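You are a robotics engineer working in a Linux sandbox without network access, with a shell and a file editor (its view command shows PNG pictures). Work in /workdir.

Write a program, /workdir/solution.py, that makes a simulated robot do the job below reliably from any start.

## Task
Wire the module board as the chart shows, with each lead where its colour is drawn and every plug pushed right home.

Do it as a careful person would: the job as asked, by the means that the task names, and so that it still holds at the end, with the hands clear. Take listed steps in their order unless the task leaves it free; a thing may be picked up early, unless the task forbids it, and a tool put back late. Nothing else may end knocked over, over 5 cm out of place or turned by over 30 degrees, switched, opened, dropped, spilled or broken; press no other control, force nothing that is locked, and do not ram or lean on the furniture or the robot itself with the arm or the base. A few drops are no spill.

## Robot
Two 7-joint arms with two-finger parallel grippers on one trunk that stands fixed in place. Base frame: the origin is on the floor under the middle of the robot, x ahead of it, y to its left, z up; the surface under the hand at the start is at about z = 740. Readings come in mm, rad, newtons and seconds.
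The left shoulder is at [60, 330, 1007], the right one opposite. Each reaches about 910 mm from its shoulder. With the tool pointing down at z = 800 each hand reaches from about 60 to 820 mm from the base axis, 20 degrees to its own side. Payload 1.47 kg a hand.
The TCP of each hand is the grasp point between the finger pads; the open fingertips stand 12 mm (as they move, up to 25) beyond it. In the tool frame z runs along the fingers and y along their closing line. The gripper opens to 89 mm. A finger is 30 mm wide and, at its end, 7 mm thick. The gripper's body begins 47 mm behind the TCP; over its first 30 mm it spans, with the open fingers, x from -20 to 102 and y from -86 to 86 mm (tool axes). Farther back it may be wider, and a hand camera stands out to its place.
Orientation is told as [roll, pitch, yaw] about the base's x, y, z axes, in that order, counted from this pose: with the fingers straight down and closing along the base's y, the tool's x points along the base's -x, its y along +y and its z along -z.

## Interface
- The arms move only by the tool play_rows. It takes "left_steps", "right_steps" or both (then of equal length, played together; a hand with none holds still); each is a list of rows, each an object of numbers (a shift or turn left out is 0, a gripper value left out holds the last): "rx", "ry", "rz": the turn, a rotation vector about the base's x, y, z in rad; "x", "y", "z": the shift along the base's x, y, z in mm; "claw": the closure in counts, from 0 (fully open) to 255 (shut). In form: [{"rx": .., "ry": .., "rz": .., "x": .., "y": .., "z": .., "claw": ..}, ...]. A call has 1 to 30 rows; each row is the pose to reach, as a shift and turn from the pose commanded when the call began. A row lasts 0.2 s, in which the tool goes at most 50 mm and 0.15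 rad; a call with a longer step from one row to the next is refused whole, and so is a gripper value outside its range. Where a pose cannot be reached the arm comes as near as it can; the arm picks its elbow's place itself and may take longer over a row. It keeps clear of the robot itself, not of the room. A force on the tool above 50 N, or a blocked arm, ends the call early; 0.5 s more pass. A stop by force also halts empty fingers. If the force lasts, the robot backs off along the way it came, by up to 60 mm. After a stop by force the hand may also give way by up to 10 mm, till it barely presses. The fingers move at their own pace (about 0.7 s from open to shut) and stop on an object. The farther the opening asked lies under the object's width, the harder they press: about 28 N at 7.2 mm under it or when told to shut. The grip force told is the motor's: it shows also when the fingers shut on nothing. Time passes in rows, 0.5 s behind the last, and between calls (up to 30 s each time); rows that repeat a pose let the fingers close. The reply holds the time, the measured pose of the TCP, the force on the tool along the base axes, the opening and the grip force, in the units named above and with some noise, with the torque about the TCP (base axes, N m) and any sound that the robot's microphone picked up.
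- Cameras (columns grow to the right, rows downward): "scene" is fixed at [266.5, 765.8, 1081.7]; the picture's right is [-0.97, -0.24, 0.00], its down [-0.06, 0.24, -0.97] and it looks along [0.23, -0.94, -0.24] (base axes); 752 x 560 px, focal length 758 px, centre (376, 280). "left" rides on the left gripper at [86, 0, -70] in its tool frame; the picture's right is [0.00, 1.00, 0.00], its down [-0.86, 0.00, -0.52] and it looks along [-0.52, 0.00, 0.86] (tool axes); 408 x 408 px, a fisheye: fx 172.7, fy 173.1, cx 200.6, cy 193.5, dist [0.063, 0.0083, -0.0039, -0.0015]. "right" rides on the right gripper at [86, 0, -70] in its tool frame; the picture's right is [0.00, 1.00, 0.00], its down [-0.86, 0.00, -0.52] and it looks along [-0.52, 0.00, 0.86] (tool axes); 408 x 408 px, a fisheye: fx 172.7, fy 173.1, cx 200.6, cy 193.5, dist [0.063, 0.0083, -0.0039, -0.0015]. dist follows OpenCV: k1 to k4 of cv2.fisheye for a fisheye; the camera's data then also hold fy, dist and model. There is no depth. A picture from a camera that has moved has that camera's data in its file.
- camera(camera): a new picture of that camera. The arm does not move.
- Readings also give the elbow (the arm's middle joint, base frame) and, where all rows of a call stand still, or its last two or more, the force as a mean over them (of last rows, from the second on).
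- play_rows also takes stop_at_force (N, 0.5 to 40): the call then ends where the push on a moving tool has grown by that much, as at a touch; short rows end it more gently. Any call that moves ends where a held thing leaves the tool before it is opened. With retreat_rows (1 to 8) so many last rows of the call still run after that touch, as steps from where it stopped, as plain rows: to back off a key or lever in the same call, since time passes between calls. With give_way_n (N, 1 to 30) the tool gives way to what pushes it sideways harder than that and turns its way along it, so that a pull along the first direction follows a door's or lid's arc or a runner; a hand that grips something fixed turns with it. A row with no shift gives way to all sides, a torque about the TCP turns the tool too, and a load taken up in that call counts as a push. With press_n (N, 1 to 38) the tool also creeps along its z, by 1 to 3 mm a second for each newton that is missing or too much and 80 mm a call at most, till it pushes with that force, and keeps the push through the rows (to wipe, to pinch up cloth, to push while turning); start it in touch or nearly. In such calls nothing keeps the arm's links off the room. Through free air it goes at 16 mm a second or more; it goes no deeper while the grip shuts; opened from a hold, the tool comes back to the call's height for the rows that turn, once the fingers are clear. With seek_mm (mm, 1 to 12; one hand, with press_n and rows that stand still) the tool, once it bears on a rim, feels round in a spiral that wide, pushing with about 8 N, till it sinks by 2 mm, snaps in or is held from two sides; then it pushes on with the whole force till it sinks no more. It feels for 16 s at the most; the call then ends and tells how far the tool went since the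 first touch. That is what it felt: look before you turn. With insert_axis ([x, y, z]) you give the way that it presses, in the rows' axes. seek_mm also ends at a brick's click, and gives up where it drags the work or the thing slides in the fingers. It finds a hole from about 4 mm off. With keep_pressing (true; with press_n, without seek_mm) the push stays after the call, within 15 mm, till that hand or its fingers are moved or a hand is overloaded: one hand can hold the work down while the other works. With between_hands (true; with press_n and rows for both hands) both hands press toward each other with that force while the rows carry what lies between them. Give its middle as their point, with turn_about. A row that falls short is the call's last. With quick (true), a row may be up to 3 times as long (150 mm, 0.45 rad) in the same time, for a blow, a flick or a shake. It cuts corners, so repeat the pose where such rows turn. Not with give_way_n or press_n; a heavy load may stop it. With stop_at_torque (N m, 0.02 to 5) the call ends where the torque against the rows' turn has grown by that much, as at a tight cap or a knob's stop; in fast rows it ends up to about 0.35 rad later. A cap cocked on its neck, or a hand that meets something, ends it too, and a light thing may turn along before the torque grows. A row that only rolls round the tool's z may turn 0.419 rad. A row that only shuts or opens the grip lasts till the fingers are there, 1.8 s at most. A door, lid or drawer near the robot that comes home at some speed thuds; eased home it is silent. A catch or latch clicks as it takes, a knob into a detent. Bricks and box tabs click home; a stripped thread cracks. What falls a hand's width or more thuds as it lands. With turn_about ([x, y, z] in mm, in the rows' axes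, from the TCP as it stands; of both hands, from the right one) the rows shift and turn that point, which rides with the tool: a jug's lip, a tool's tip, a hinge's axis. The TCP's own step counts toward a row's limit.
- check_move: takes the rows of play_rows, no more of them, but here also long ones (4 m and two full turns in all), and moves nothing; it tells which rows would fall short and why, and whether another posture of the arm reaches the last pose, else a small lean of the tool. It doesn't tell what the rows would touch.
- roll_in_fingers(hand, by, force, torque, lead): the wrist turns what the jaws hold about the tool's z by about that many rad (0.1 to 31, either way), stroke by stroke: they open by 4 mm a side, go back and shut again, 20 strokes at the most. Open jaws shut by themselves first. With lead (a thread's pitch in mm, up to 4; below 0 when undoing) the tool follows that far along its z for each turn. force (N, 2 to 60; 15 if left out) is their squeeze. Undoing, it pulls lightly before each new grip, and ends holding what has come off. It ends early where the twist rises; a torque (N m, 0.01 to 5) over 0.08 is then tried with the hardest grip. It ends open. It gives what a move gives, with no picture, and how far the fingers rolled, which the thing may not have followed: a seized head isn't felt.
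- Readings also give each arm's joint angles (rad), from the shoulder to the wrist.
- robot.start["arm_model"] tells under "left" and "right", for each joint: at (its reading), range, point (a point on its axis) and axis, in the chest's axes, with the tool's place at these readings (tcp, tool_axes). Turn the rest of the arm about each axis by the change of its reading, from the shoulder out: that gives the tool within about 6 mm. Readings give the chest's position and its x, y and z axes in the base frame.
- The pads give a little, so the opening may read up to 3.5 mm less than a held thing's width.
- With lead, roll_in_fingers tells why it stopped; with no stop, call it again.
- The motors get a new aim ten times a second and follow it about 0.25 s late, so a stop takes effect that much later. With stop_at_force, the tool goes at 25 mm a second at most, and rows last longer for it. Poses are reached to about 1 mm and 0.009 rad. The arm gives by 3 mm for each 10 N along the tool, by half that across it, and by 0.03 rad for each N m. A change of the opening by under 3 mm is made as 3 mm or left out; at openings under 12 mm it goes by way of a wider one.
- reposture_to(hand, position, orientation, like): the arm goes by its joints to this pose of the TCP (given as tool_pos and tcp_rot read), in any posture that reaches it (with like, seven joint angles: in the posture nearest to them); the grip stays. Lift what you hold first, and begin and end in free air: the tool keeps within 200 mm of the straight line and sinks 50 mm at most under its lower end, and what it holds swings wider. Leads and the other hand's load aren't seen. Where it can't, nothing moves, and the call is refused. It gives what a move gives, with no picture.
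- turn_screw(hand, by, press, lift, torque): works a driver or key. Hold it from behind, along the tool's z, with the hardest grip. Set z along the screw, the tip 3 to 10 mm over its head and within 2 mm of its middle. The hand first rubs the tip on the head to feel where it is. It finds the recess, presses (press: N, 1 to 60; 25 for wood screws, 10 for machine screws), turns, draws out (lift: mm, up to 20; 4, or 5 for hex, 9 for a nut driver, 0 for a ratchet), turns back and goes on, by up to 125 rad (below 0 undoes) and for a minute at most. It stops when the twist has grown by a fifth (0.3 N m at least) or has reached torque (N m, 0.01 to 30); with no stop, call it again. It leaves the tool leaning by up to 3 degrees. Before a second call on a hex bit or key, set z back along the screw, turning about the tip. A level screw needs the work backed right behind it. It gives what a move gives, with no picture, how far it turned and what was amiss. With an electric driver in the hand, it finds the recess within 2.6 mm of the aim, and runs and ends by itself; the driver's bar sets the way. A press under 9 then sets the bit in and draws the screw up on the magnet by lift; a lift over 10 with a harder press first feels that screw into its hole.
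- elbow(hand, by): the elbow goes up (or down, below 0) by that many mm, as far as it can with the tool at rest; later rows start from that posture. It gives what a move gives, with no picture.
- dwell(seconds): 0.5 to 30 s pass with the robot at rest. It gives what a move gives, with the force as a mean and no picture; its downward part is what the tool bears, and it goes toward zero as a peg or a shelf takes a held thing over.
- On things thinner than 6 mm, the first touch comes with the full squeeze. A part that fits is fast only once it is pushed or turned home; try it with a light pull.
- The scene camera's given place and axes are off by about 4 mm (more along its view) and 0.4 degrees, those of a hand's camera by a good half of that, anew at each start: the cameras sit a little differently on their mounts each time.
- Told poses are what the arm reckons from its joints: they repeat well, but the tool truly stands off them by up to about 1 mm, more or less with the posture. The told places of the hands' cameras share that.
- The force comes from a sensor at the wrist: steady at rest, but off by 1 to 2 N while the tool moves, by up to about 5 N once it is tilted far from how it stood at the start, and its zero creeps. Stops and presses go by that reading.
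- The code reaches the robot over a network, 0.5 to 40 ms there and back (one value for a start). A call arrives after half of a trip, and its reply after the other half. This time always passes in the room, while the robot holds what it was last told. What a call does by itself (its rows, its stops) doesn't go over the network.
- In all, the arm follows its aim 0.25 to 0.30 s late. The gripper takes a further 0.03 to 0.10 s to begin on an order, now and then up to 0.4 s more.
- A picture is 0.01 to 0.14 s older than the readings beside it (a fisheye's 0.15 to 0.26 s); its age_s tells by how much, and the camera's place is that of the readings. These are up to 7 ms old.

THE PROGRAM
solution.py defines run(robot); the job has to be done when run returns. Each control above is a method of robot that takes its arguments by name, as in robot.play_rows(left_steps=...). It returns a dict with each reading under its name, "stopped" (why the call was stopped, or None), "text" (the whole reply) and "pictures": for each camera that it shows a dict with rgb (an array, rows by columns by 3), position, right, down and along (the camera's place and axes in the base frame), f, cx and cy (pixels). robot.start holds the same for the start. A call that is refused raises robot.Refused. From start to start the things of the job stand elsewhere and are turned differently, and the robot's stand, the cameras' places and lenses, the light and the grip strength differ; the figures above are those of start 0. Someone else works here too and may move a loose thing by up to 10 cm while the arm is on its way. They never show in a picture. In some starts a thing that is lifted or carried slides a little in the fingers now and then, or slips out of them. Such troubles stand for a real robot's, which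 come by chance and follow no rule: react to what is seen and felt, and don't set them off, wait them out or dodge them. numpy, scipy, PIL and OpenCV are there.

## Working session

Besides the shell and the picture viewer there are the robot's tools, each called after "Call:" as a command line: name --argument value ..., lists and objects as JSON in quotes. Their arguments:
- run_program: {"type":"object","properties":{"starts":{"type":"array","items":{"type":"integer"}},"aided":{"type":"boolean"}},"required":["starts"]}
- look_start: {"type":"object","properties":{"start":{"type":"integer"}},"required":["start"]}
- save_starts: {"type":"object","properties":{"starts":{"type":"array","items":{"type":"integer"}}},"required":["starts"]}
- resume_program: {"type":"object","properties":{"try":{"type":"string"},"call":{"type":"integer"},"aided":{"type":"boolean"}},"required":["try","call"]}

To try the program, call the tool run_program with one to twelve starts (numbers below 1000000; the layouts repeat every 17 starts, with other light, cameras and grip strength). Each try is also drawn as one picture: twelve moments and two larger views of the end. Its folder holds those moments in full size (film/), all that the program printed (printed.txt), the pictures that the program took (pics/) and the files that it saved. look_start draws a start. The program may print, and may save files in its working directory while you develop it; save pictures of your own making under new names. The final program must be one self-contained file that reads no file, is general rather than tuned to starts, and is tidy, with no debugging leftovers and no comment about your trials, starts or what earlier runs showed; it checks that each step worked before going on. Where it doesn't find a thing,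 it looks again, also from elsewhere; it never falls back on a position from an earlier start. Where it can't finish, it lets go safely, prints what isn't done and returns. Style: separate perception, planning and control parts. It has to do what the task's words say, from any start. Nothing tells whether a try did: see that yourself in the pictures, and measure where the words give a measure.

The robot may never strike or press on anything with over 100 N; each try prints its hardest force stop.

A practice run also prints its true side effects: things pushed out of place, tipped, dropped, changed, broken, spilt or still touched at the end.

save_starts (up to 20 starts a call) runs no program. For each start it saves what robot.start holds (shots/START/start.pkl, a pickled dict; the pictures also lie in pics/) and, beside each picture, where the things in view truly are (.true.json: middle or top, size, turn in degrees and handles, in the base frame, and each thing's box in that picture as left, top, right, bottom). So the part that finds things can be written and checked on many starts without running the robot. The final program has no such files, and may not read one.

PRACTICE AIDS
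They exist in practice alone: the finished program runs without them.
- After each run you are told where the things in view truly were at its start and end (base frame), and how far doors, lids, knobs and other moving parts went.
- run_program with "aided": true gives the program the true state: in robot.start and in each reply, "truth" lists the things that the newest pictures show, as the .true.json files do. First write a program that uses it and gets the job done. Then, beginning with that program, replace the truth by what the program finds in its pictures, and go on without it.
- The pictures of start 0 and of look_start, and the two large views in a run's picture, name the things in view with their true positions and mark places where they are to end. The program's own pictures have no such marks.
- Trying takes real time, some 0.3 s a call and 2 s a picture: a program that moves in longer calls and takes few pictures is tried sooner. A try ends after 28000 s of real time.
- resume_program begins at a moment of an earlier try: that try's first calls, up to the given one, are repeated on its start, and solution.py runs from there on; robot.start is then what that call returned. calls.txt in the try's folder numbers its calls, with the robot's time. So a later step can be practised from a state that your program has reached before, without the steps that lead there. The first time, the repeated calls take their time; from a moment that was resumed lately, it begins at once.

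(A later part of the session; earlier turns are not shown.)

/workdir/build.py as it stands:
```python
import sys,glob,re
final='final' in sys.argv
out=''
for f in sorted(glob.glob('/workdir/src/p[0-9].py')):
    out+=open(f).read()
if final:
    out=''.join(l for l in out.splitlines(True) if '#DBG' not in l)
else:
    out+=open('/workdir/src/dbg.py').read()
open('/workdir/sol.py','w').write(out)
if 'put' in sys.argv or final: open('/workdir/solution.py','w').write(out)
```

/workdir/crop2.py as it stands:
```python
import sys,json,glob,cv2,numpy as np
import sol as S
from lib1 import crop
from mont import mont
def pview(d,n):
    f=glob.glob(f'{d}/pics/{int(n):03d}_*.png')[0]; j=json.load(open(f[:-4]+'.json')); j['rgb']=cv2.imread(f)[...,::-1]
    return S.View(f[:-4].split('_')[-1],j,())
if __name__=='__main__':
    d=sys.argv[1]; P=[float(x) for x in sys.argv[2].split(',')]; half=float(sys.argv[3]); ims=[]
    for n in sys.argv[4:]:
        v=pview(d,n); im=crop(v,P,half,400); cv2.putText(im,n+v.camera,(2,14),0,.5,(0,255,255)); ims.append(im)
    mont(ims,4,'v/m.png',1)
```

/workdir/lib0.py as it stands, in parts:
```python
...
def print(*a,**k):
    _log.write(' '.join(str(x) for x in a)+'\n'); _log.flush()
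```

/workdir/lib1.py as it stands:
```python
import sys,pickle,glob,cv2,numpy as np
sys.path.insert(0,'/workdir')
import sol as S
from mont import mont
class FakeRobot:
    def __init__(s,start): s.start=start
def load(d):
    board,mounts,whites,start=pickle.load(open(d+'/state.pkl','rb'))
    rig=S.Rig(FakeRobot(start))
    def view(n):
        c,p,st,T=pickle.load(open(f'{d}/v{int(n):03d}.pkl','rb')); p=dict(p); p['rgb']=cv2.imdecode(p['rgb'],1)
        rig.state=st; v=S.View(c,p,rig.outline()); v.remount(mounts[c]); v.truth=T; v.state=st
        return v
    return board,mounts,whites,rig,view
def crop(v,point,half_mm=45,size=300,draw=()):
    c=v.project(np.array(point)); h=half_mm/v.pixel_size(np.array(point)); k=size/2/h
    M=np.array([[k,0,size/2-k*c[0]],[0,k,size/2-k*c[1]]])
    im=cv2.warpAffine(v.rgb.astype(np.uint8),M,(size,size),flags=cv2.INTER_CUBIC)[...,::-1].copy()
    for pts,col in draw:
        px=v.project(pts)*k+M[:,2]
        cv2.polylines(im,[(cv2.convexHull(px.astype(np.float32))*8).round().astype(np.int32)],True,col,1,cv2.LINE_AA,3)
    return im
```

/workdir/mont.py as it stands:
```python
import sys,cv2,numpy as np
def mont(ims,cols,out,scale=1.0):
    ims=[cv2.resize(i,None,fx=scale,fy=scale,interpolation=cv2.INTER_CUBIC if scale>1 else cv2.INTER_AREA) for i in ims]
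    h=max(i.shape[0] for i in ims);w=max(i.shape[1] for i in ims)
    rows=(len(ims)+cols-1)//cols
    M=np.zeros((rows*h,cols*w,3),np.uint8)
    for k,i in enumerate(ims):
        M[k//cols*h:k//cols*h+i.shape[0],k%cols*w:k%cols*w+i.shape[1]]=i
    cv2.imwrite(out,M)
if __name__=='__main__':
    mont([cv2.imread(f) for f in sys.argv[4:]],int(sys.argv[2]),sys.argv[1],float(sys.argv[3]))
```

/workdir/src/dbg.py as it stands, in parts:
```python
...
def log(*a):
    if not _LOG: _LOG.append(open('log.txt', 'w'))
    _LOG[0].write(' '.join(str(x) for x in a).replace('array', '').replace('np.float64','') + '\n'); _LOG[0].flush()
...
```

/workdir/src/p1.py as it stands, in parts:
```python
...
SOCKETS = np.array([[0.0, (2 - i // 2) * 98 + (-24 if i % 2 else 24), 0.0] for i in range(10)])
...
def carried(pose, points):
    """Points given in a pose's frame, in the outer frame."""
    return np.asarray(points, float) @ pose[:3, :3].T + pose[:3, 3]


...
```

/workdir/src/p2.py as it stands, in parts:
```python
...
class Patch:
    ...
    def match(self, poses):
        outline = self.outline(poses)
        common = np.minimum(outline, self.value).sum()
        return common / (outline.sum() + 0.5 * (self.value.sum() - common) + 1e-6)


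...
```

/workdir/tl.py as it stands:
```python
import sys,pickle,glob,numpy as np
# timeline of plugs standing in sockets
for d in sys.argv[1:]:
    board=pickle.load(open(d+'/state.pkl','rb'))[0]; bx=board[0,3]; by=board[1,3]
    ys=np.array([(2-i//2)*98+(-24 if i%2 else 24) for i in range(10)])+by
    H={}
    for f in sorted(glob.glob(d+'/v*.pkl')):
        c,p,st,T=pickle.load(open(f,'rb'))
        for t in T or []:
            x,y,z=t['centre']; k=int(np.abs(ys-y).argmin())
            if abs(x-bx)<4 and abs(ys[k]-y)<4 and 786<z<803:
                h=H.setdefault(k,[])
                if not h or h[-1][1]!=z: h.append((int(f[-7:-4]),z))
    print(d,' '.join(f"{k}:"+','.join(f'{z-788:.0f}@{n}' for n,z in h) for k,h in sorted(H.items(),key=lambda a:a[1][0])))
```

View /workdir/v/m.png

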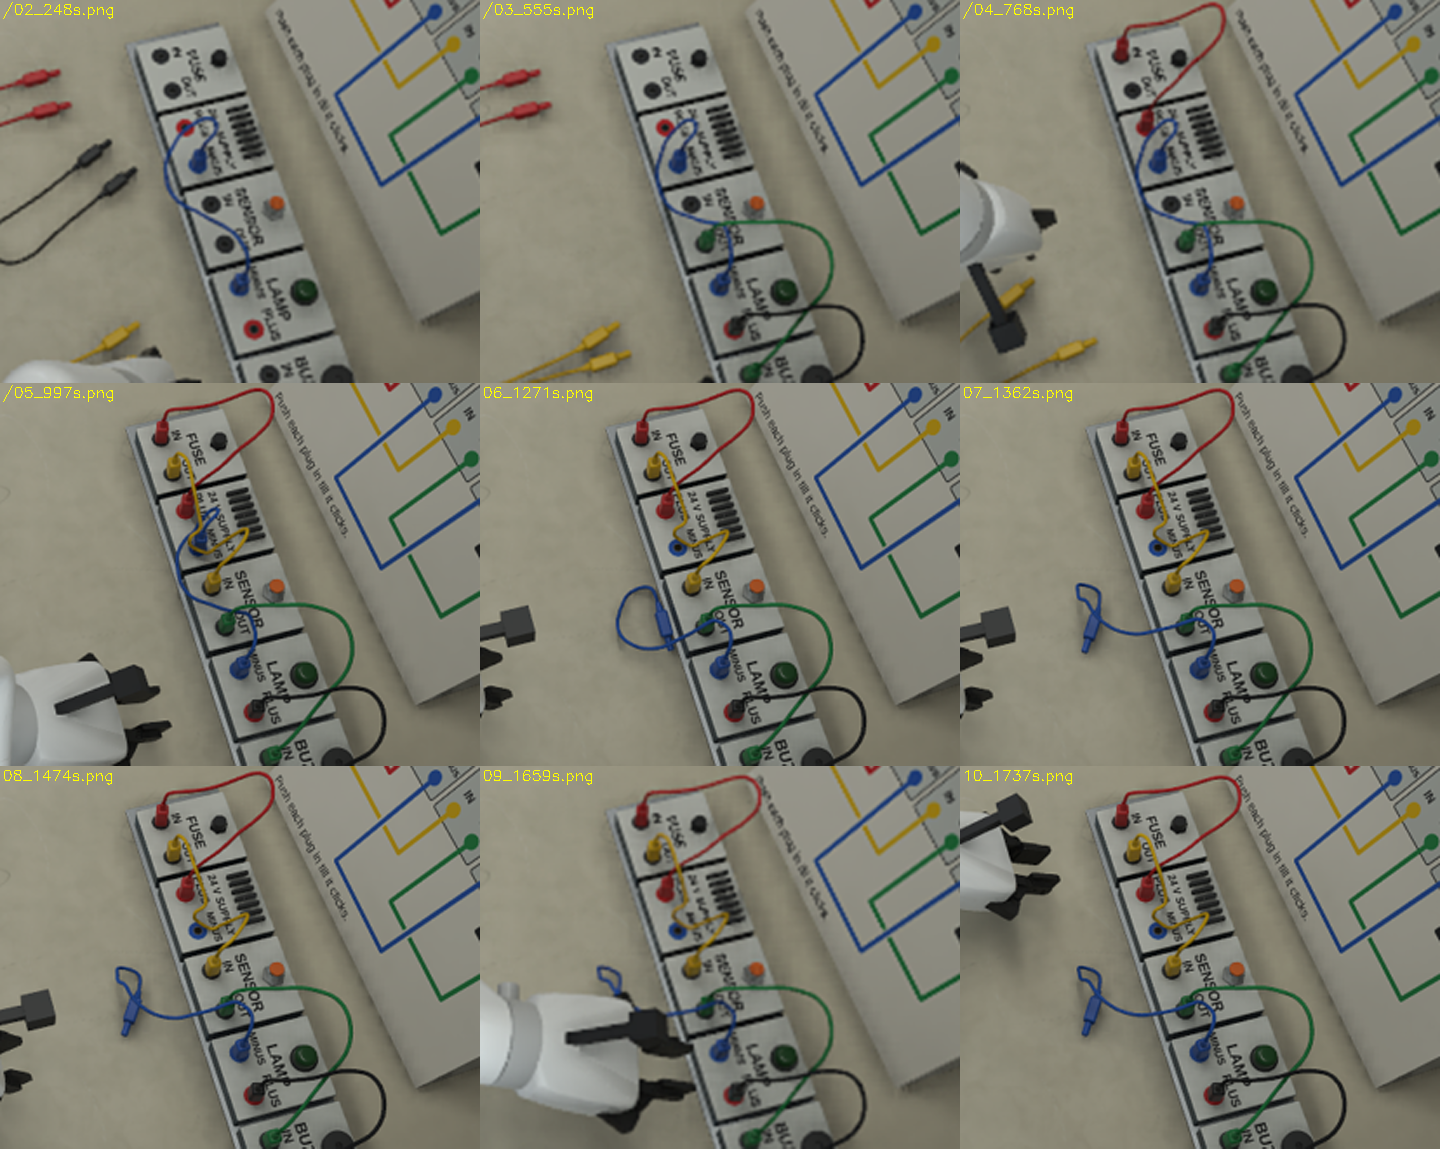

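```bash
cd /workdir && cat runs/038_start50/pics/671_left.json | tr -d ' \n' | head -c 700; python3 crop2.py runs/038_start50 652,124,790 75 581 582 671 672 678 679 791 792
```

```text
{"position":[520.8,219.3,919.8],"right":[0.0068,-1.0,0.004],"down":[-0.9144,-0.0078,-0.4046],"along":[0.4046,-0.001,-0.9145],"f":172.7,"cx":200.6,"cy":193.5,"fy":173.1,"dist":[0.063,0.0083,-0.0039,-0.0015],"model":"fisheye","age_s":0.241}
```

View /workdir/v/m.png

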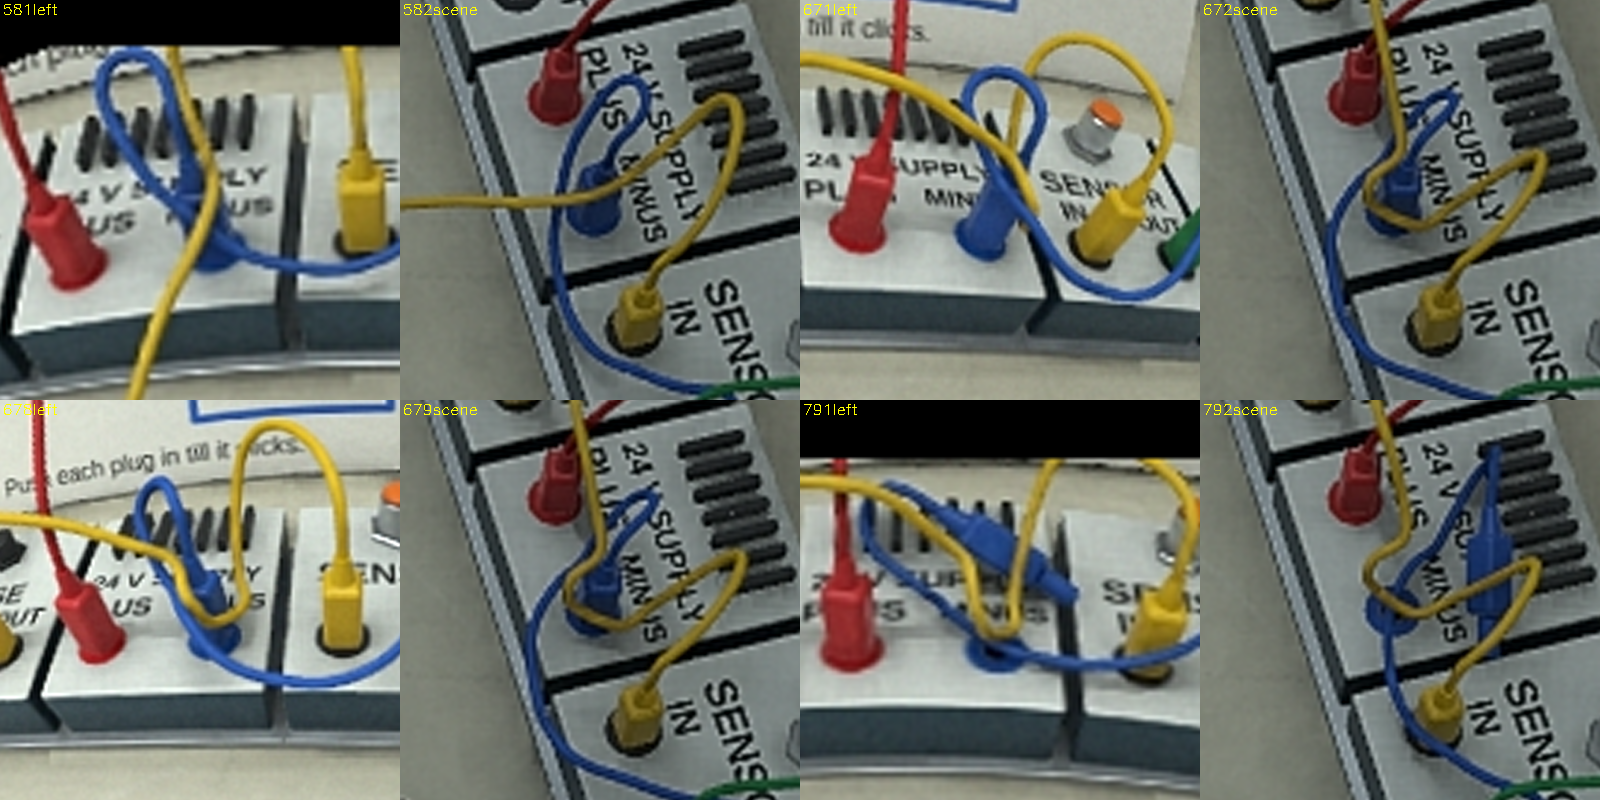

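```bash
cd /workdir && cat > seq.py <<'EOF'
import sys,glob,re
d=sys.argv[1]; t0=float(sys.argv[2]); t1=float(sys.argv[3])
pics=sorted([f.split('/')[-1][:-4] for f in glob.glob(d+'/pics/*.png') if not f.split('/')[-1].startswith('000')],key=lambda s:int(s.split('_')[0]))
out=[];k=0
for l in open(d+'/calls.txt'):
    n,t,_,kind=l.split()[:4]
    s={'play_rows':'p','reposture_to':'r','dwell':'d','camera':'C'}[kind]
    if s=='C':
        s='[%s@%.0f]'%(pics[k].replace('_','')[:len(pics[k].split('_')[0])+1],float(t)); k+=1
    if t0<=float(t)<=t1: out.append(s)
s=''.join(out)
print(re.sub(r'(p{4,}|r{4,})',lambda m:'%s%d '%(m.group(1)[0],len(m.group(1))),s))
EOF
python3 seq.py runs/038_start53 0 4000
```

```text
ppd[004l@4]d[006r@5][007s@5]rrrd[013l@12]rrd[018l@20]rrd[023l@24]rd[027l@28]rpppr4 d[040r@44]rrd[045r@51]rd[048r@55]rd[052r@58]rrppp[059s@66]rd[062r@70][063s@70]rrrd[069l@83]rd[073l@91]rp5 r10 dp19 rd[120l@148][121s@148]rrd[126l@156]rd[130l@164]rp5 r5 dp24 rrd[175l@224][176s@224]rrd[181r@238]rd[184r@246]rp5 r10 dp19 rrd[228r@304][229s@304]rrrd[234l@312]rd[237l@318]rp5 r5 dp26 dp41 rd[327l@446][328s@446]rrd[332l@460]rd[335l@465]rp5 r10 dp20 rd[378l@524][379s@524]rrrd[384r@533]rd[387r@538]rp5 r5 dp37 rd[442r@614][443s@614]rrd[447r@623]rd[450r@627]rp6 r10 dp24 rd[497r@698][498s@698]rrrd[503l@705]rd[506l@709]rp5 rp5 r5 dp24 rd[553l@778][554s@778]rrrd[559l@792]rd[562l@796]rp5 r10 dp20 rrd[605l@863][606s@863]rrd[610l@869]rd[613l@872]rp5 r5 dp30 r4 p10 rrrp10 r5 p18 rp10 dp18 r4 p13 rrrp18 r5 p10 rp10 rp10 rrrp18 r4 p10 rp10 r5 p10 dp18 rp10 dppprrrp10 dp18 r4 d[952r@1407][953s@1407]rp10 dppprrd[972r@1434][973s@1434]rd[976r@1437][977s@1437]r4 d[983l@1447]rrrd[988l@1453]rrd[992l@1457]rd[995l@1460][996s@1460]r4 d[1002r@1470]rd[1005r@1474]rp5 rrrp7 rrd[1025r@1506][1026s@1506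]rd[1029r@1509][1030s@1509]rrd[1034r@1516]r4 d[1040r@1524][1041s@1524]rd[1044r@1527][1045s@1527]r4 d[1051l@1537]rrrd[1056l@1542]rrd[1060l@1547]rd[1063l@1549][1064s@1549]rrrd[1069r@1558]prrd[1074r@1565][1075s@1565]rd[1078r@1569][1079s@1569]r4 d[1085l@1578]rrrd[1090l@1584]rrd[1094l@1588]rd[1097l@1590][1098s@1590]rrrp10 r7 ppprd[1124r@1634][1125s@1634]rd[1128r@1638][1129s@1638]rd[1132r@1644]rd[1135r@1646]rp5 r11 ppprd[1158r@1679][1159s@1679]rd[1162r@1686]rd[1165r@1689]rp5 r11 ppprd[1188r@1721][1189s@1721]rd[1192r@1725][1193s@1725]rd[1196r@1731]rrrd[1201r@1737]rrd[1205r@1742]rd[1208r@1746][1209s@1746]r4 d[1215l@1760]r5 d[1222r@1773]rp5 rp5 r5 p7 rrd[1250r@1820][1251s@1820]rd[1254r@1824][1255s@1824]rd[1258r@1830]rrrd[1263r@1836]rrd[1267r@1841]rd[1270r@1843][1271s@1843]rrd[1275r@1855]rd[1278r@1859]rp5 r6 p7 rd[1300r@1892][1301s@1892]rd[1304r@1896][1305s@1896]rrd[1309r@1906]rrrd[1314r@1912]rrd[1318r@1916]rd[1321r@1919][1322s@1919]rd[1325r@1928]rd[1328r@1931]rp5 r11 ppprd[1351r@1961][1352s@1961]rd[1355r@1965][1356s@1965]rd[1359r@1970]rrrd[1364r@1976]rrd[1368r@1981]rd[1371r@1984][1372s@1984]rd[1375r@1993]rd[1378r@1996]rp5 r11 ppprd[1401r@2026][1402s@2026]rd[1405r@2031][1406s@2031]rd[1409r@2036]rrrd[1414r@2042]rrd[1418r@2048]rd[1421r@2051][1422s@2051]rd[1425r@2061]rd[1428r@2063]rp5 r11 ppprd[1451r@2095][1452s@2095]rd[1455r@2099][1456s@2099]rd[1459r@2104]rrrd[1464r@2110]rrd[1468r@2114]rd[1471r@2117][1472s@2117]rrd[1476r@2129]rd[1479r@2133]rp7 rd[1490r@2149][1491s@2149]rd[1494r@2153][1495s@2153]rd[1498r@2158]rrrd[1503r@2163]rrd[1507r@2168]rd[1510r@2170][1511s@2170]rd[1514r@2179]rd[1517r@2181]rp5 r10 dp35 rrd[1573r@2261][1574s@2261]rrrd[1579l@2270]r4 d[1585r@2279]prd[1589r@2284][1590s@2284]rd[1593r@2288][1594s@2288]rd[1597r@2291]rrrd[1602r@2298]rrd[1606r@2303]rd[1609r@2306][1610s@2306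]rrd[1614r@2310]rd[1617r@2313]rp5 rrp5 rrp13 rrrd[1650r@2370][1651s@2370]rrrd[1656l@2377]rd[1659l@2379]rp5 r5 dp18 r7 p4 r4 d[1706l@2481][1707s@2481]rrd[1711l@2484][1712s@2484]r6 d[1720r@2497][1721s@2497]rd[1724r@2500][1725s@2500]rd[1728r@2504][1729s@2504]rd[1732r@2506][1733s@2506]rd[1736r@2509]rrrd[1741r@2514]rrd[1745r@2519]rd[1748r@2522][1749s@2522]rd[1752r@2526]rd[1755r@2529]rp15 rd[1774r@2570][1775s@2570]rd[1778r@2573][1779s@2573]rd[1782r@2577]rrrd[1787r@2582]rrd[1791r@2587]rd[1794r@2589][1795s@2589]rd[1798r@2593]rd[1801r@2596]rp6 r6 dp22 dppprd[1845r@2655][1846s@2655]r4 p10 r12 dp28 rd[1904r@2739][1905s@2739]rrd[1909r@2746]rrd[1913r@2752]r4 p5 r4 ppprrd[1933r@2782][1934s@2782]rrd[1938r@2787]rd[1941r@2789]rp5 r5 dp36 dp21 r5 p10 rp10 rp10 rrrp18 r4 p10 rp10 r5 p13 r4 p10 r5 p10 rp10 rp10 rp10 r6 p10 dp18 rp14 dppprrrd[2236r@3334][2237s@3334]rp10 r5 d[2255l@3364][2256s@3364]rrd[2260l@3369][2261s@3369]r6 d[2269r@3381][2270s@3381]rd[2273r@3383][2274s@3383]rp10 dp18 rr
```

```bash
cd /workdir && python3 crop2.py runs/038_start53 600,-90,800 130 378 379 442 443 952 953 972 973 1005 1026 1041 1125
```

```text
(no output)
```

View /workdir/v/m.png

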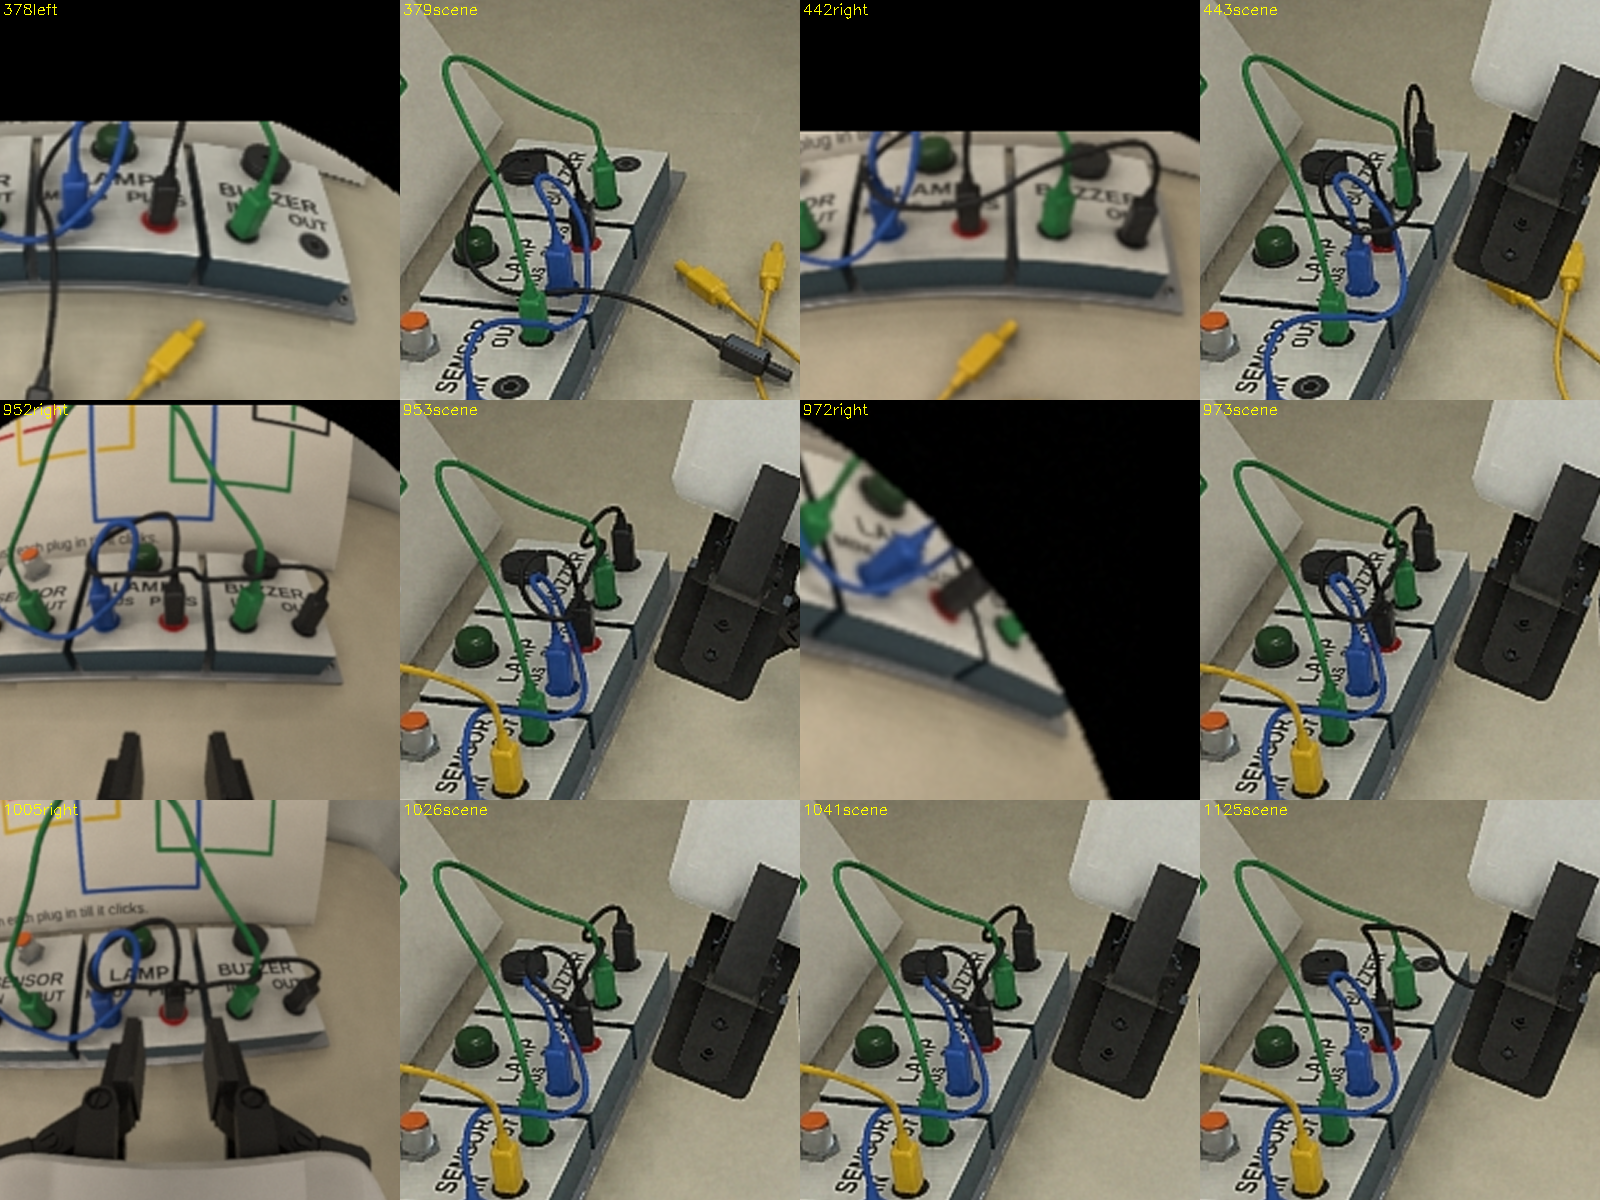

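```bash
cd /workdir && python3 seq.py runs/038_start50 760 1200; for s in 46 51 52 54 55 57; do echo "== $s"; python3 seq.py runs/038_start$s 0 4000 | sed -E 's/\[[0-9]+[lrs]@([0-9]+)\]\[[0-9]+s@[0-9]+\]/<\1>/g; s/\[[0-9]+[lrs]@[0-9]+\]//g' | cut -c60-; done; for d in runs/036* runs/037*; do echo "$d snag $(grep -c 'NO: SNAG' $d/log.txt) repress $(grep -c REPRESSED $d/log.txt) shove $(grep -c SHOVE $d/log.txt) noplug $(grep -c 'NO PLUG' $d/log.txt) pop $(grep -c 'POP heard' $d/log.txt)"; done
```

```text
pprrd[532l@772][533s@772]rrd[537l@780]rd[540l@782]rp5 r10 dp20 rd[581l@840][582s@840]rd[585l@844]rd[588l@847]rp5 r6 dp30 rp10 dpppr5 p10 r5 d[671l@976][672s@977]r4 d[678l@985][679s@985]r6 d[687r@997][688s@997]rd[691r@999][692s@999]r6 p10 dp44 dp15 dp16 rd[791l@1162][792s@1162]rd[795l@1164][796s@1164]rd[799l@1168]rrd[803l@1174]rrd[807l@1179]rd[810l@1181][811s@1181]rrp9 
== 46
9 rrd<151>rrdrdrp5 r5 dp24 rd<226>rrdrdrp5 r10 dp20 rd<315>rrdrdrp5 r5 dp28 rd<399>r4 drdrp5 r10 dp19 rd<479>r4 drdrp5 r5 dp19 rd<559>rrdrdrp5 r10 dp20 rrrd<645>rd<649>rrdrdrp6 rrd<680>rd<684>r4 drrrdrrdrd<709>rrdrdrp6 rpprrd<749>rd<753>rdr4 dr4 p6 rrpprd<807>rd<811>rdrrrdrrdrd<829>rdrdrp6 r4 ppprd<868>rd<872>rdrrrdrrdrd<892>rdrdrp5 r5 dp22 dp33 dp41 dp46 rd<1172>rd<1176>r5 d<1189>rd<1192>rrd<1198>rrdrdrp5 r11 dp22 dp22 dp24 dp42 dp38 rd<1525>rdrdrp6 r5 dp22 dp19 r5 p10 rrrp18 rp10 rp14 dp18 r5 p14 r5 p14 dp18 rrrp10 rp10 r5 d<1901>rd<1904>r5 d<1916>rd<1918>rrr
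== 51
dp20 rd<153>rrrdrdrp5 rp5 r5 dp24 rd<240>rrdrdrp5 r10 dp22 dp33 dp38 rd<445>rrdrdrp5 r5 dp23 rd<528>rdrrdrp5 r10 dp24 dp40 rrd<678>rrdrdrp5 r5 dp36 rd<769>rdrd<778>rrrdrdrp5 r10 dp20 rd<861>rd<866>rdrdrp5 rd<892>rd<897>rrdrdrp6 r4 ppprrd<943>rrdrdrp5 r5 dp19 rd<1007>rrrdrdrp5 r10 dp19 rd<1080>rrdrdrp5 r5 dp18 r7 p4 r4 d<1198>rd<1201>rrdrdrp5 r6 dp22 dp19 r5 d<1322>rd<1324>r6 d<1337>rd<1339>rrr
== 52
p19 rd<151>rrdrdrp5 rp5 r5 dp24 rd<240>rrrdrdrp5 r10 dp20 rd<319>rrrdrdrp5 r5 dp24 rd<400>rrrdr4 drp5 r10 dp24 rd<498>rrrdrdrp5 r5 dp21 rd<577>rrrdrdrp5 r11 dp19 rd<660>rdrdrp5 r5 dp24 rrd<732>rd<738>rrrdrdrp6 r4 ppprrd<784>r5 drrdrp5 r10 dp26 dp43 rd<944>rd<948>rrdrdrp5 r4 ppprrrd<986>rrdrdrp5 r6 dp22 rp10 rp13 rp18 rp14 rp10 rp10 rp10 dp18 r6 p10 rp10 rp10 r5 p10 rp10 rd<1368>rrd<1371>rd<1374>r7 d<1387>rrr
== 54
0 dp21 rd<157>r6 drdrp5 rp5 r5 dp24 rd<250>rrdrrd<269>r6 drdrp5 r10 dp19 rd<356>rdrdrp5 r5 dp40 r4 d<462>rrrdrdrp5 r10 dp20 rrd<548>r4 drdrp5 r5 dp24 rd<624>rrdrrdrp5 r11 dp21 rd<712>rdrdrp5 rp5 rp5 r5 dp19 rd<798>rrrdrdrp5 r10 dp19 rrrd<883>r4 d<893>r8 drdrp5 r5 dp22 dp22 dp26 dp15 rd<1086>rp14 r4 d<1126>rrdrdrp6 r4 p4 rrrd<1167>rd<1170>rrdrrdrrdrd<1190>rdrdrp5 r5 dp24 dp40 r5 d<1344>r6 d<1355>rrd<1358>r7 d<1372>rrr
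== 55
p22 dp23 rd<189>rrdrdrp5 rp5 r5 dp25 rd<281>rrdrdrp5 r10 dp24 rd<370>rrdrdrp5 r6 dp24 rrd<452>rrdrdrp5 r10 dp20 rd<533>rdrdrp5 r5 dp28 rrd<610>rrdrdrp5 r10 dp20 rrd<681>rrrdrdrp5 r5 dp23 rd<752>rd<758>rrdrdrp6 r4 ppprrd<802>rrdrdrp5 r10 dp23 rd<876>rdrdrp5 r5 dp29 dp39 r4 p10 rp22 rrp10 rp10 rp10 dp18 r6 p10 dp24 r4 p10 rrp10 r4 p10 rp10 dp18 rp10 rp10 rp10 rp10 r5 p10 dp18 rp10 dp18 r5 d<1530>r4 d<1538>r6 d<1550>rd<1553>rrr
== 57
 dp19 rd<156>rdrdrp5 rp5 r5 dp20 rd<237>rrrdrdrp5 r10 dp29 rd<336>r5 drdrp5 r5 dp24 rd<417>r4 drdrp5 r10 dp20 rd<492>rdrdrp5 r5 dp31 rrd<576>rrrdrdrp5 r10 dp20 rd<654>rrrdrdrp6 r5 dp19 rd<724>rrdrrd<742>rrdrdrp5 r10 dp19 rrd<825>rrrdrdrp5 rp5 r5 dp22 dp19 rrrp14 rp10 rp10 rrp10 rp14 dp18 r6 p10 dp18 r6 d<1140>r6 d<1152>rd<1155>r6 d<1167>rrr
runs/036_start17 snag 0 repress 0 shove 0 noplug 0 pop 0
runs/036_start23 snag 2 repress 0 shove 0 noplug 0 pop 0
runs/036_start25 snag 0 repress 0 shove 0 noplug 0 pop 0
runs/036_start27 snag 0 repress 0 shove 0 noplug 0 pop 0
runs/036_start28 snag 1 repress 2 shove 0 noplug 1 pop 0
runs/036_start29 snag 0 repress 4 shove 0 noplug 0 pop 0
runs/036_start30 snag 0 repress 0 shove 0 noplug 0 pop 0
runs/036_start33 snag 0 repress 0 shove 0 noplug 0 pop 0
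runs/037_start34 snag 0 repress 0 shove 0 noplug 0 pop 0
runs/037_start35 snag 3 repress 8 shove 1 noplug 0 pop 0
runs/037_start36 snag 0 repress 0 shove 0 noplug 0 pop 0
runs/037_start37 snag 0 repress 0 shove 0 noplug 0 pop 0
runs/037_start38 snag 3 repress 5 shove 2 noplug 0 pop 0
runs/037_start39 snag 0 repress 3 shove 0 noplug 0 pop 0
runs/037_start40 snag 0 repress 0 shove 0 noplug 0 pop 0
runs/037_start41 snag 2 repress 12 shove 2 noplug 0 pop 0
runs/037_start42 snag 4 repress 22 shove 2 noplug 0 pop 0
runs/037_start43 snag 0 repress 0 shove 0 noplug 1 pop 0
runs/037_start44 snag 0 repress 0 shove 0 noplug 0 pop 0
runs/037_start45 snag 0 repress 4 shove 1 noplug 2 pop 0
```

```bash
cd /workdir && python3 tl.py runs/036* runs/037* | sed -E 's/ [0-9]:0@[0-9]+( |$)/ /g; s/ [0-9]:0@[0-9]+( |$)/ /g'; cat sm.sh lg.sh
```

```text
runs/036_start17 5:0@33 9:0@57 
runs/036_start23 3:1@27 1:2@51 0:0@77
runs/036_start25 3:0@37 2:0@61 
runs/036_start27 0:0@33 1:0@53 
runs/036_start28 5:0@23,1@37 3:1@28,0@144,1@170 7:0@56 
runs/036_start29 9:0@39 1:0@67 
runs/036_start30 6:0@33 9:0@53 
runs/036_start33 5:0@33 2:0@53 
runs/037_start34 5:0@37 9:0@57 
runs/037_start35 3:1@37,0@96 1:1@86,0@96 
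runs/037_start36 1:0@37 7:1@61 
runs/037_start37 1:0@33 9:0@53 
runs/037_start38 5:1@41 4:0@46,1@55,0@117 9:0@92 
runs/037_start39 3:0@37 5:0@57 
runs/037_start40 5:0@33 7:0@53 
runs/037_start41 0:0@33 1:1@50,0@74 9:0@74
runs/037_start42 3:0@33 9:0@53 1:1@75
runs/037_start43 0:0@33 9:0@79 
runs/037_start44 0:0@33 5:0@53 
runs/037_start45 0:0@49 1:0@77 
#!/bin/bash
# compact: one line per job
for d in "$@"; do echo "== $d"; grep -E "^(JOB|  REJOB|SETBACK|END|NO|REFUSED|PRESSED|REPRESSED|MISSED|  TAMPED|SEAT|Trace|[A-Za-z]*Error)|PIC|passed its limit|blocked|thud" $d/log.txt | awk '/PIC/{p=$2;next} /^JOB/{printf "\n#%s %s %s",p,$2,$3; job=$0; next} /REJOB/{job=$0;next} {if(job!=""){sub(/^ *(RE)?JOB t=[0-9]* [a-z]*/,"",job); printf "%s",job; job=""}; if(/^SEAT/){if($4!=1||$5<0.6)printf " S%s:%s/%s",$2,$4,$5} else if(/passed its limit|blocked/){printf " |FORCESTOP %s %s",$1,$3} else if(/thud/){printf " |THUD %s",$1} else printf " |%s",$0}' | sed -e 's/  */ /g' -e 's/\[ /[/g' -e 's/\.\([] ]\)/\1/g' -e "s/PRESSED True True \[[^]]*\]/OK/g" -e "s/| TAMPED /T/g" -e 's/ d[0-9-]* a-[12] r-*0 o30//' -e 's/lean/L/' -e 's/SETBACK the plug/SB/g'| cut -c1-${W:-260}; echo; done
#!/bin/bash
# lg.sh dir from to : trimmed log between sim times
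awk -v a=$2 -v b=$3 '{if(match($0,/t=[0-9.]+/)){t=substr($0,RSTART+2,RLENGTH-2)+0}; if(t>=a&&t<=b)print}' $1/log.txt | grep -v "${4:-XXXX}" | sed -e 's/ q \[[^]]*\]//' -e 's/ el \[[^]]*\]//' -e "s/'insert_axis': \[0, 0, -1\], //" -e 's/the [a-z]* tool went since the first touch:/went/' -e 's/stopped in row [0-9]* ([a-z]* hand):/STOP/' -e 's/; the commanded pose.*//' -e 's/the force on the tool changed by as much as was asked/force/' -e 's/it sank and bears again, or is held from two sides/sank/' -e 's/  */ /g' -e 's/\[ /[/g' -e 's/ \]/]/g' -e 's/ gap / g/' | cut -c1-200
```

```bash
cd /workdir && grep -n "NO: SNAG" runs/036_start23/log.txt; grep -B14 -A10 "NO: SNAG" runs/036_start23/log.txt | sed -e 's/ q \[[^]]*\]//' -e 's/ el \[[^]]*\]//' -e 's/  */ /g' | cut -c1-170 | head -70; W=300 ./sm.sh runs/036_start23
```

```text
539:NO: SNAG [-6. -1.  3.]
543:NO: SNAG [-14.  -8.   6.]
 t=680.4 l rows11 [590.5 264.7 831.8] F [-1. -0.1 -0.1] gap 10.2 {'stop_at_force': 4.0} stopped in row 7 (left hand): the force on the tool changed by as much as was aske
 TAMPED 0.8 10.2
 t=681.6 l rows2 [590. 264.7 831.3] F [-1.02 0. -0.67] gap 20.5 
 t=682.8 l rows1 [589.7 265.8 834.7] F [-2.1 0.4 -4.8] gap 19.8 {'stop_at_force': 6} stopped in row 1 (left hand): the force on the tool changed by as much as was asked; 
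 t=684.0 l rows2 [590.5 265.4 834.7] F [-1.68 -0.36 -4.43] gap 10.2 
 t=686.6 l rows11 [590.3 265.7 830.6] F [-0.9 0.1 -0.5] gap 18.9 {'stop_at_force': 9.0} stopped in row 10 (left hand): the force on the tool changed by as much as was ask
 TAMPED -0.4 18.9
 t=687.7 l rows2 [589.9 265.7 830.6] F [-1.29 0.46 -1.29] gap 24.3 
 t=689.0 l rows1 [589.8 265.4 834.1] F [-2.3 0.8 -5.5] gap 24.3 {'stop_at_force': 6} stopped in row 1 (left hand): the force on the tool changed by as much as was asked; 
 t=690.2 l rows2 [590.9 265.1 834.4] F [-1.77 -0.14 -4.76] gap 10.2 
 t=692.5 l rows11 [590.8 264.6 831.4] F [-0.7 -0.2 0. ] gap 10.9 {'stop_at_force': 9.0} stopped in row 9 (left hand): the force on the tool changed by as much as was aske
 TAMPED 0.4 10.9
 t=693.7 l rows2 [590.5 265. 830.6] F [-1.36 0.85 -1.52] gap 29.4 
 t=694.9 l rows4 [585.2 263.4 834.2] F [-1.2 1.3 -3.5] gap 29.4 {'stop_at_force': 3.5} stopped in row 1 (left hand): the force on the tool changed by as much as was asked
NO: SNAG [-6. -1. 3.]
 t=696.0 l rows1 [583.6 261.3 835.5] F [-1.4 1.9 -4.2] gap 29.4 {'stop_at_force': 3.5} stopped in row 1 (left hand): the force on the tool changed by as much as was asked
 t=697.2 l rows2 [584.2 260.4 836.6] F [-0.65 0.61 -3.8 ] gap 9.3 
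 t=698.5 l rows4 [576.4 256.9 837. ] F [ 0.7 1.3 -4.8] gap 9.3 {'stop_at_force': 3.5} stopped in row 1 (left hand): the force on the tool changed by as much as was asked;
NO: SNAG [-14. -8. 6.]
 t=699.5 l rows1 [575.7 256.2 838.3] F [ 0.8 0.5 -3.5] gap 9.3 {'stop_at_force': 3.5} stopped in row 1 (left hand): the force on the tool changed by as much as was asked;
 t=700.7 l rows2 [576.3 257. 838.3] F [-0.16 1.26 -2.98] gap 22.1 
 t=704.5 l rows4 [574.9 181.4 864. ] F [-0.5 0.5 -0.5] gap 22.1 {'stop_at_force': 3.5} 
 t=706.9 l rows2 [530.5 181.4 863.5] F [-0.6 0.2 -0.6] gap 22.1 {'stop_at_force': 3.5} 
 t=709.0 l swing [422. 98.2 819.3] F [-0.4 1. -0.1] gap 22.1 dq0.14 
 t=710.9 l swing [430.6 19. 877.3] F [-0.2 1.2 -0.1] gap 22.1 dq0.25 
 t=712.8 l swing [465.7 90.5 917.5] F [0. 0.9 0.2] gap 22.1 dq0.14 
 t=714.7 l swing [356.7 202.8 874.7] F [-0.1 0.8 -0.1] gap 22.1 dq0.01 
 PIC 51 left
 PIC 52 scene
== runs/036_start23

#14 t=75 blue [-90 -24 -29] h14 p-0 l L30 -> 6 f-0 turn166 c3.5 |OK T1.2 9.9 T1.4 9.9 |NO: CURE T0.2 9.9 T0.1 9.9
#23 t=240 blue [-58 -102 -18] h155 p37 l L30 -> 3 f-15 turn10 c2.6 |NO: EDGES 19.5 True |NO: EDGES 18.9 False |OK T0.3 9.9 T0.5 9.9 |NO WAY left [357 145 874] 0
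#28 t=323 green [-101 -212 -29] h-24 p-0 r L30 -> 8 f-15 turn-171 c4.0 |OK T2.4 10.9 T2.6 9.9 |NO: CURE T0.2 9.9 T0.2 9.9
#37 t=477 green [-73 -156 -22] h-146 p23 r L30 -> 5 f-0 turn-34 c1.3 |OK T0.1 10.2 T0.1 10.2
#42 t=544 yellow [-114 -83 -29] h79 p-0 l L22 -> 4 f15 turn116 c5.0 |OK T0.2 9.6 T-0.1 9.6
#47 t=625 yellow [-55 -44 -17] h-145 p37 l L30 d0 a-1 r0 o22 -> 1 f30 turn-5 c5.4 |OK T0.3 9.3 T0.8 10.2 T-0.4 18.9 T0.4 10.9 |NO: SNAG [-6 -1 3] |NO: SNAG [-14 -8 6]
#52 t=716 black [-131 70 -29] h-12 p-0 l L30 -> 9 f-0 turn192 c6.0 |THUD t=754.1 |OK T0.2 9.9 T0.3 9.9
#59 t=807 black [-59 -198 -24] h-148 p21 r L30 d0 a-1 r0 o22 -> 7 f-15 turn-47 c4.3 |NO: EDGES 19.5 True |NO: EDGES 18.9 False |OK T2.5 9.9 T2.8 9.9 |NO: CURE T0.2 9.9 T-0.2 10.2
#68 t=964 red [-129 232 -29] h-8 p-0 l L30 -> 2 f15 turn-157 c6.2 |OK T-0.1 10.2 T-0.2 10.2
#73 t=1055 red [-107 247 -25] h167 p16 l L30 -> 0 f-30 turn-17 c2.0 |OK T-0.0 9.9 T0.2 9.9 |NO WAY left [482 271 809] 2 S3:1/0.56 |END real=1245
```

```bash
cd /workdir && for d in runs/03[3-7]*; do grep -B1 "NO: SNAG" $d/log.txt | grep -v '^--' | sed -e 's/ q \[[^]]*\]//' -e 's/ el \[[^]]*\]//' -e 's/  */ /g' -e "s/{'stop.*//" | paste - - | sed "s#^#${d#runs/} #" ; done | cut -c1-150
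```

```text
036_start23  t=694.9 l rows4 [585.2 263.4 834.2] F [-1.2 1.3 -3.5] gap 29.4 	NO: SNAG [-6. -1. 3.]
036_start23  t=698.5 l rows4 [576.4 256.9 837. ] F [ 0.7 1.3 -4.8] gap 9.3 	NO: SNAG [-14. -8. 6.]
036_start28  t=495.4 r rows4 [624.3 -73.7 884.4] F [ 1. -1.1 -1.9] gap 29.6 	NO: SNAG [-66. 0. 53.]
037_start35  t=472.0 l rows4 [626.6 174.1 840.9] F [-1.8 -1.6 -0.2] gap 29.6 	NO: SNAG [-12. 1. 9.]
037_start35  t=1024.7 l rows4 [632.1 272.6 835.2] F [-2. -1.5 -1.4] gap 30.0 	NO: SNAG [-6. 1. 3.]
037_start35  t=1028.7 l rows4 [611.5 271.4 841.8] F [-2. -2.2 0.7] gap 9.9 	NO: SNAG [-26. -0. 10.]
037_start38  t=550.4 r rows4 [619.6 17.4 846.8] F [ 2. 0.5 -2. ] gap 29.2 	NO: SNAG [-19. -5. 15.]
037_start38  t=1643.6 l rows4 [574.7 122.8 847.9] F [ 1.2 -0.8 -0.9] gap 29.9 	NO: SNAG [-56. -1. 40.]
037_start38  t=1650.1 l rows3 [561.1 123.5 822.9] F [ 1.6 -0.7 0. ] gap 9.9 	NO: SNAG [-70. -1. 15.]
037_start41  t=653.7 l rows4 [673.7 271.3 844.5] F [-0.4 0.5 -1.5] gap 30.1 	NO: SNAG [-17. -1. 13.]
037_start41  t=1115.6 l rows4 [681.3 271.4 837. ] F [ 0.2 2.1 -3.8] gap 29.4 	NO: SNAG [-10. 0. 6.]
037_start42  t=920.1 l rows4 [617.1 262.6 850.9] F [-0.4 -0.7 1.5] gap 29.5 	NO: SNAG [-22. -6. 18.]
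037_start42  t=965.0 l rows4 [613.6 261.1 852.6] F [-0.7 -0.4 1. ] gap 30.1 	NO: SNAG [-26. -8. 20.]
037_start42  t=1245.8 l rows4 [622.4 264.6 846.3] F [ 0. -0.5 0.7] gap 30.4 	NO: SNAG [-17. -4. 14.]
037_start42  t=1290.4 l rows4 [616.7 263.5 848.9] F [ 0.4 1.1 -1.6] gap 29.2 	NO: SNAG [-22. -6. 17.]
```

```bash
cd /workdir && python3 build.py && ls -d runs/03[0-7]* | wc -l && grep -A0 -E "^SEAT|PIC" runs/037_start38/log.txt | tail -22 && cat > t31.py <<'EOF'
# collect final inspection views with truth
from lib1 import *
import re
out=[]
for d in sorted(glob.glob('runs/03[0-7]*')):
    try: board,mounts,whites,rig,view=load(d)
    except Exception as e: continue
    pics=[];
    for l in open(d+'/log.txt'):
        m=re.match(r'  PIC (\d+) (\w+)',l)
        if m: pics.append((int(m[1]),m[2]))
        m=re.match(r'SEAT (\d) (\w+) (\d) ([-\d.]+)',l)
        if m:
            k=int(m[1]); sock=S.carried(board,S.SOCKETS[k]); z=None
            for n,c in pics[-2:]:
                T=pickle.load(open(f'{d}/v{n:03d}.pkl','rb'))[3] or []
                for t in T:
                    if np.hypot(*(np.array(t['centre'][:2])-sock[:2]))<5 and 780<t['centre'][2]<806: z=t['centre'][2]-788
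            out.append((d,[n for n,c in pics[-2:]],k,m[2],int(m[3]),float(m[4]),z))
pickle.dump(out,open('seats.pkl','wb'))
from collections import Counter
print(len(out),Counter((o[4],o[6]) for o in out))
print('empty',sorted(o[5] for o in out if o[6] is None))
print('low',sorted(o[5] for o in out if o[6] is not None)[:25])
EOF
python3 t31.py
```

```text
37
--
  PIC 122 left
  PIC 123 scene
SEAT 0 red 1 0.71
SEAT 1 yellow 1 0.68
SEAT 2 red 1 0.73
--
  PIC 124 left
  PIC 125 scene
SEAT 3 blue 1 0.42
SEAT 4 yellow 1 0.75
SEAT 5 green 1 0.45
--
  PIC 126 right
  PIC 127 scene
SEAT 6 blue 1 0.45
SEAT 7 black 1 0.71
--
  PIC 128 right
  PIC 129 scene
SEAT 8 green 1 0.74
SEAT 9 black 1 0.84
339 Counter({(1, 0.0): 316, (1, 1.0): 12, (0, None): 8, (1, 3.0): 1, (0, 4.0): 1, (1, 2.0): 1})
empty [0.0, 0.0, 0.0, 0.0, 0.08, 0.09, 0.48, 0.58]
low [0.38, 0.42, 0.42, 0.45, 0.45, 0.45, 0.46, 0.48, 0.5, 0.55, 0.55, 0.56, 0.57, 0.58, 0.59, 0.6, 0.61, 0.61, 0.62, 0.63, 0.63, 0.63, 0.64, 0.64, 0.64]
```

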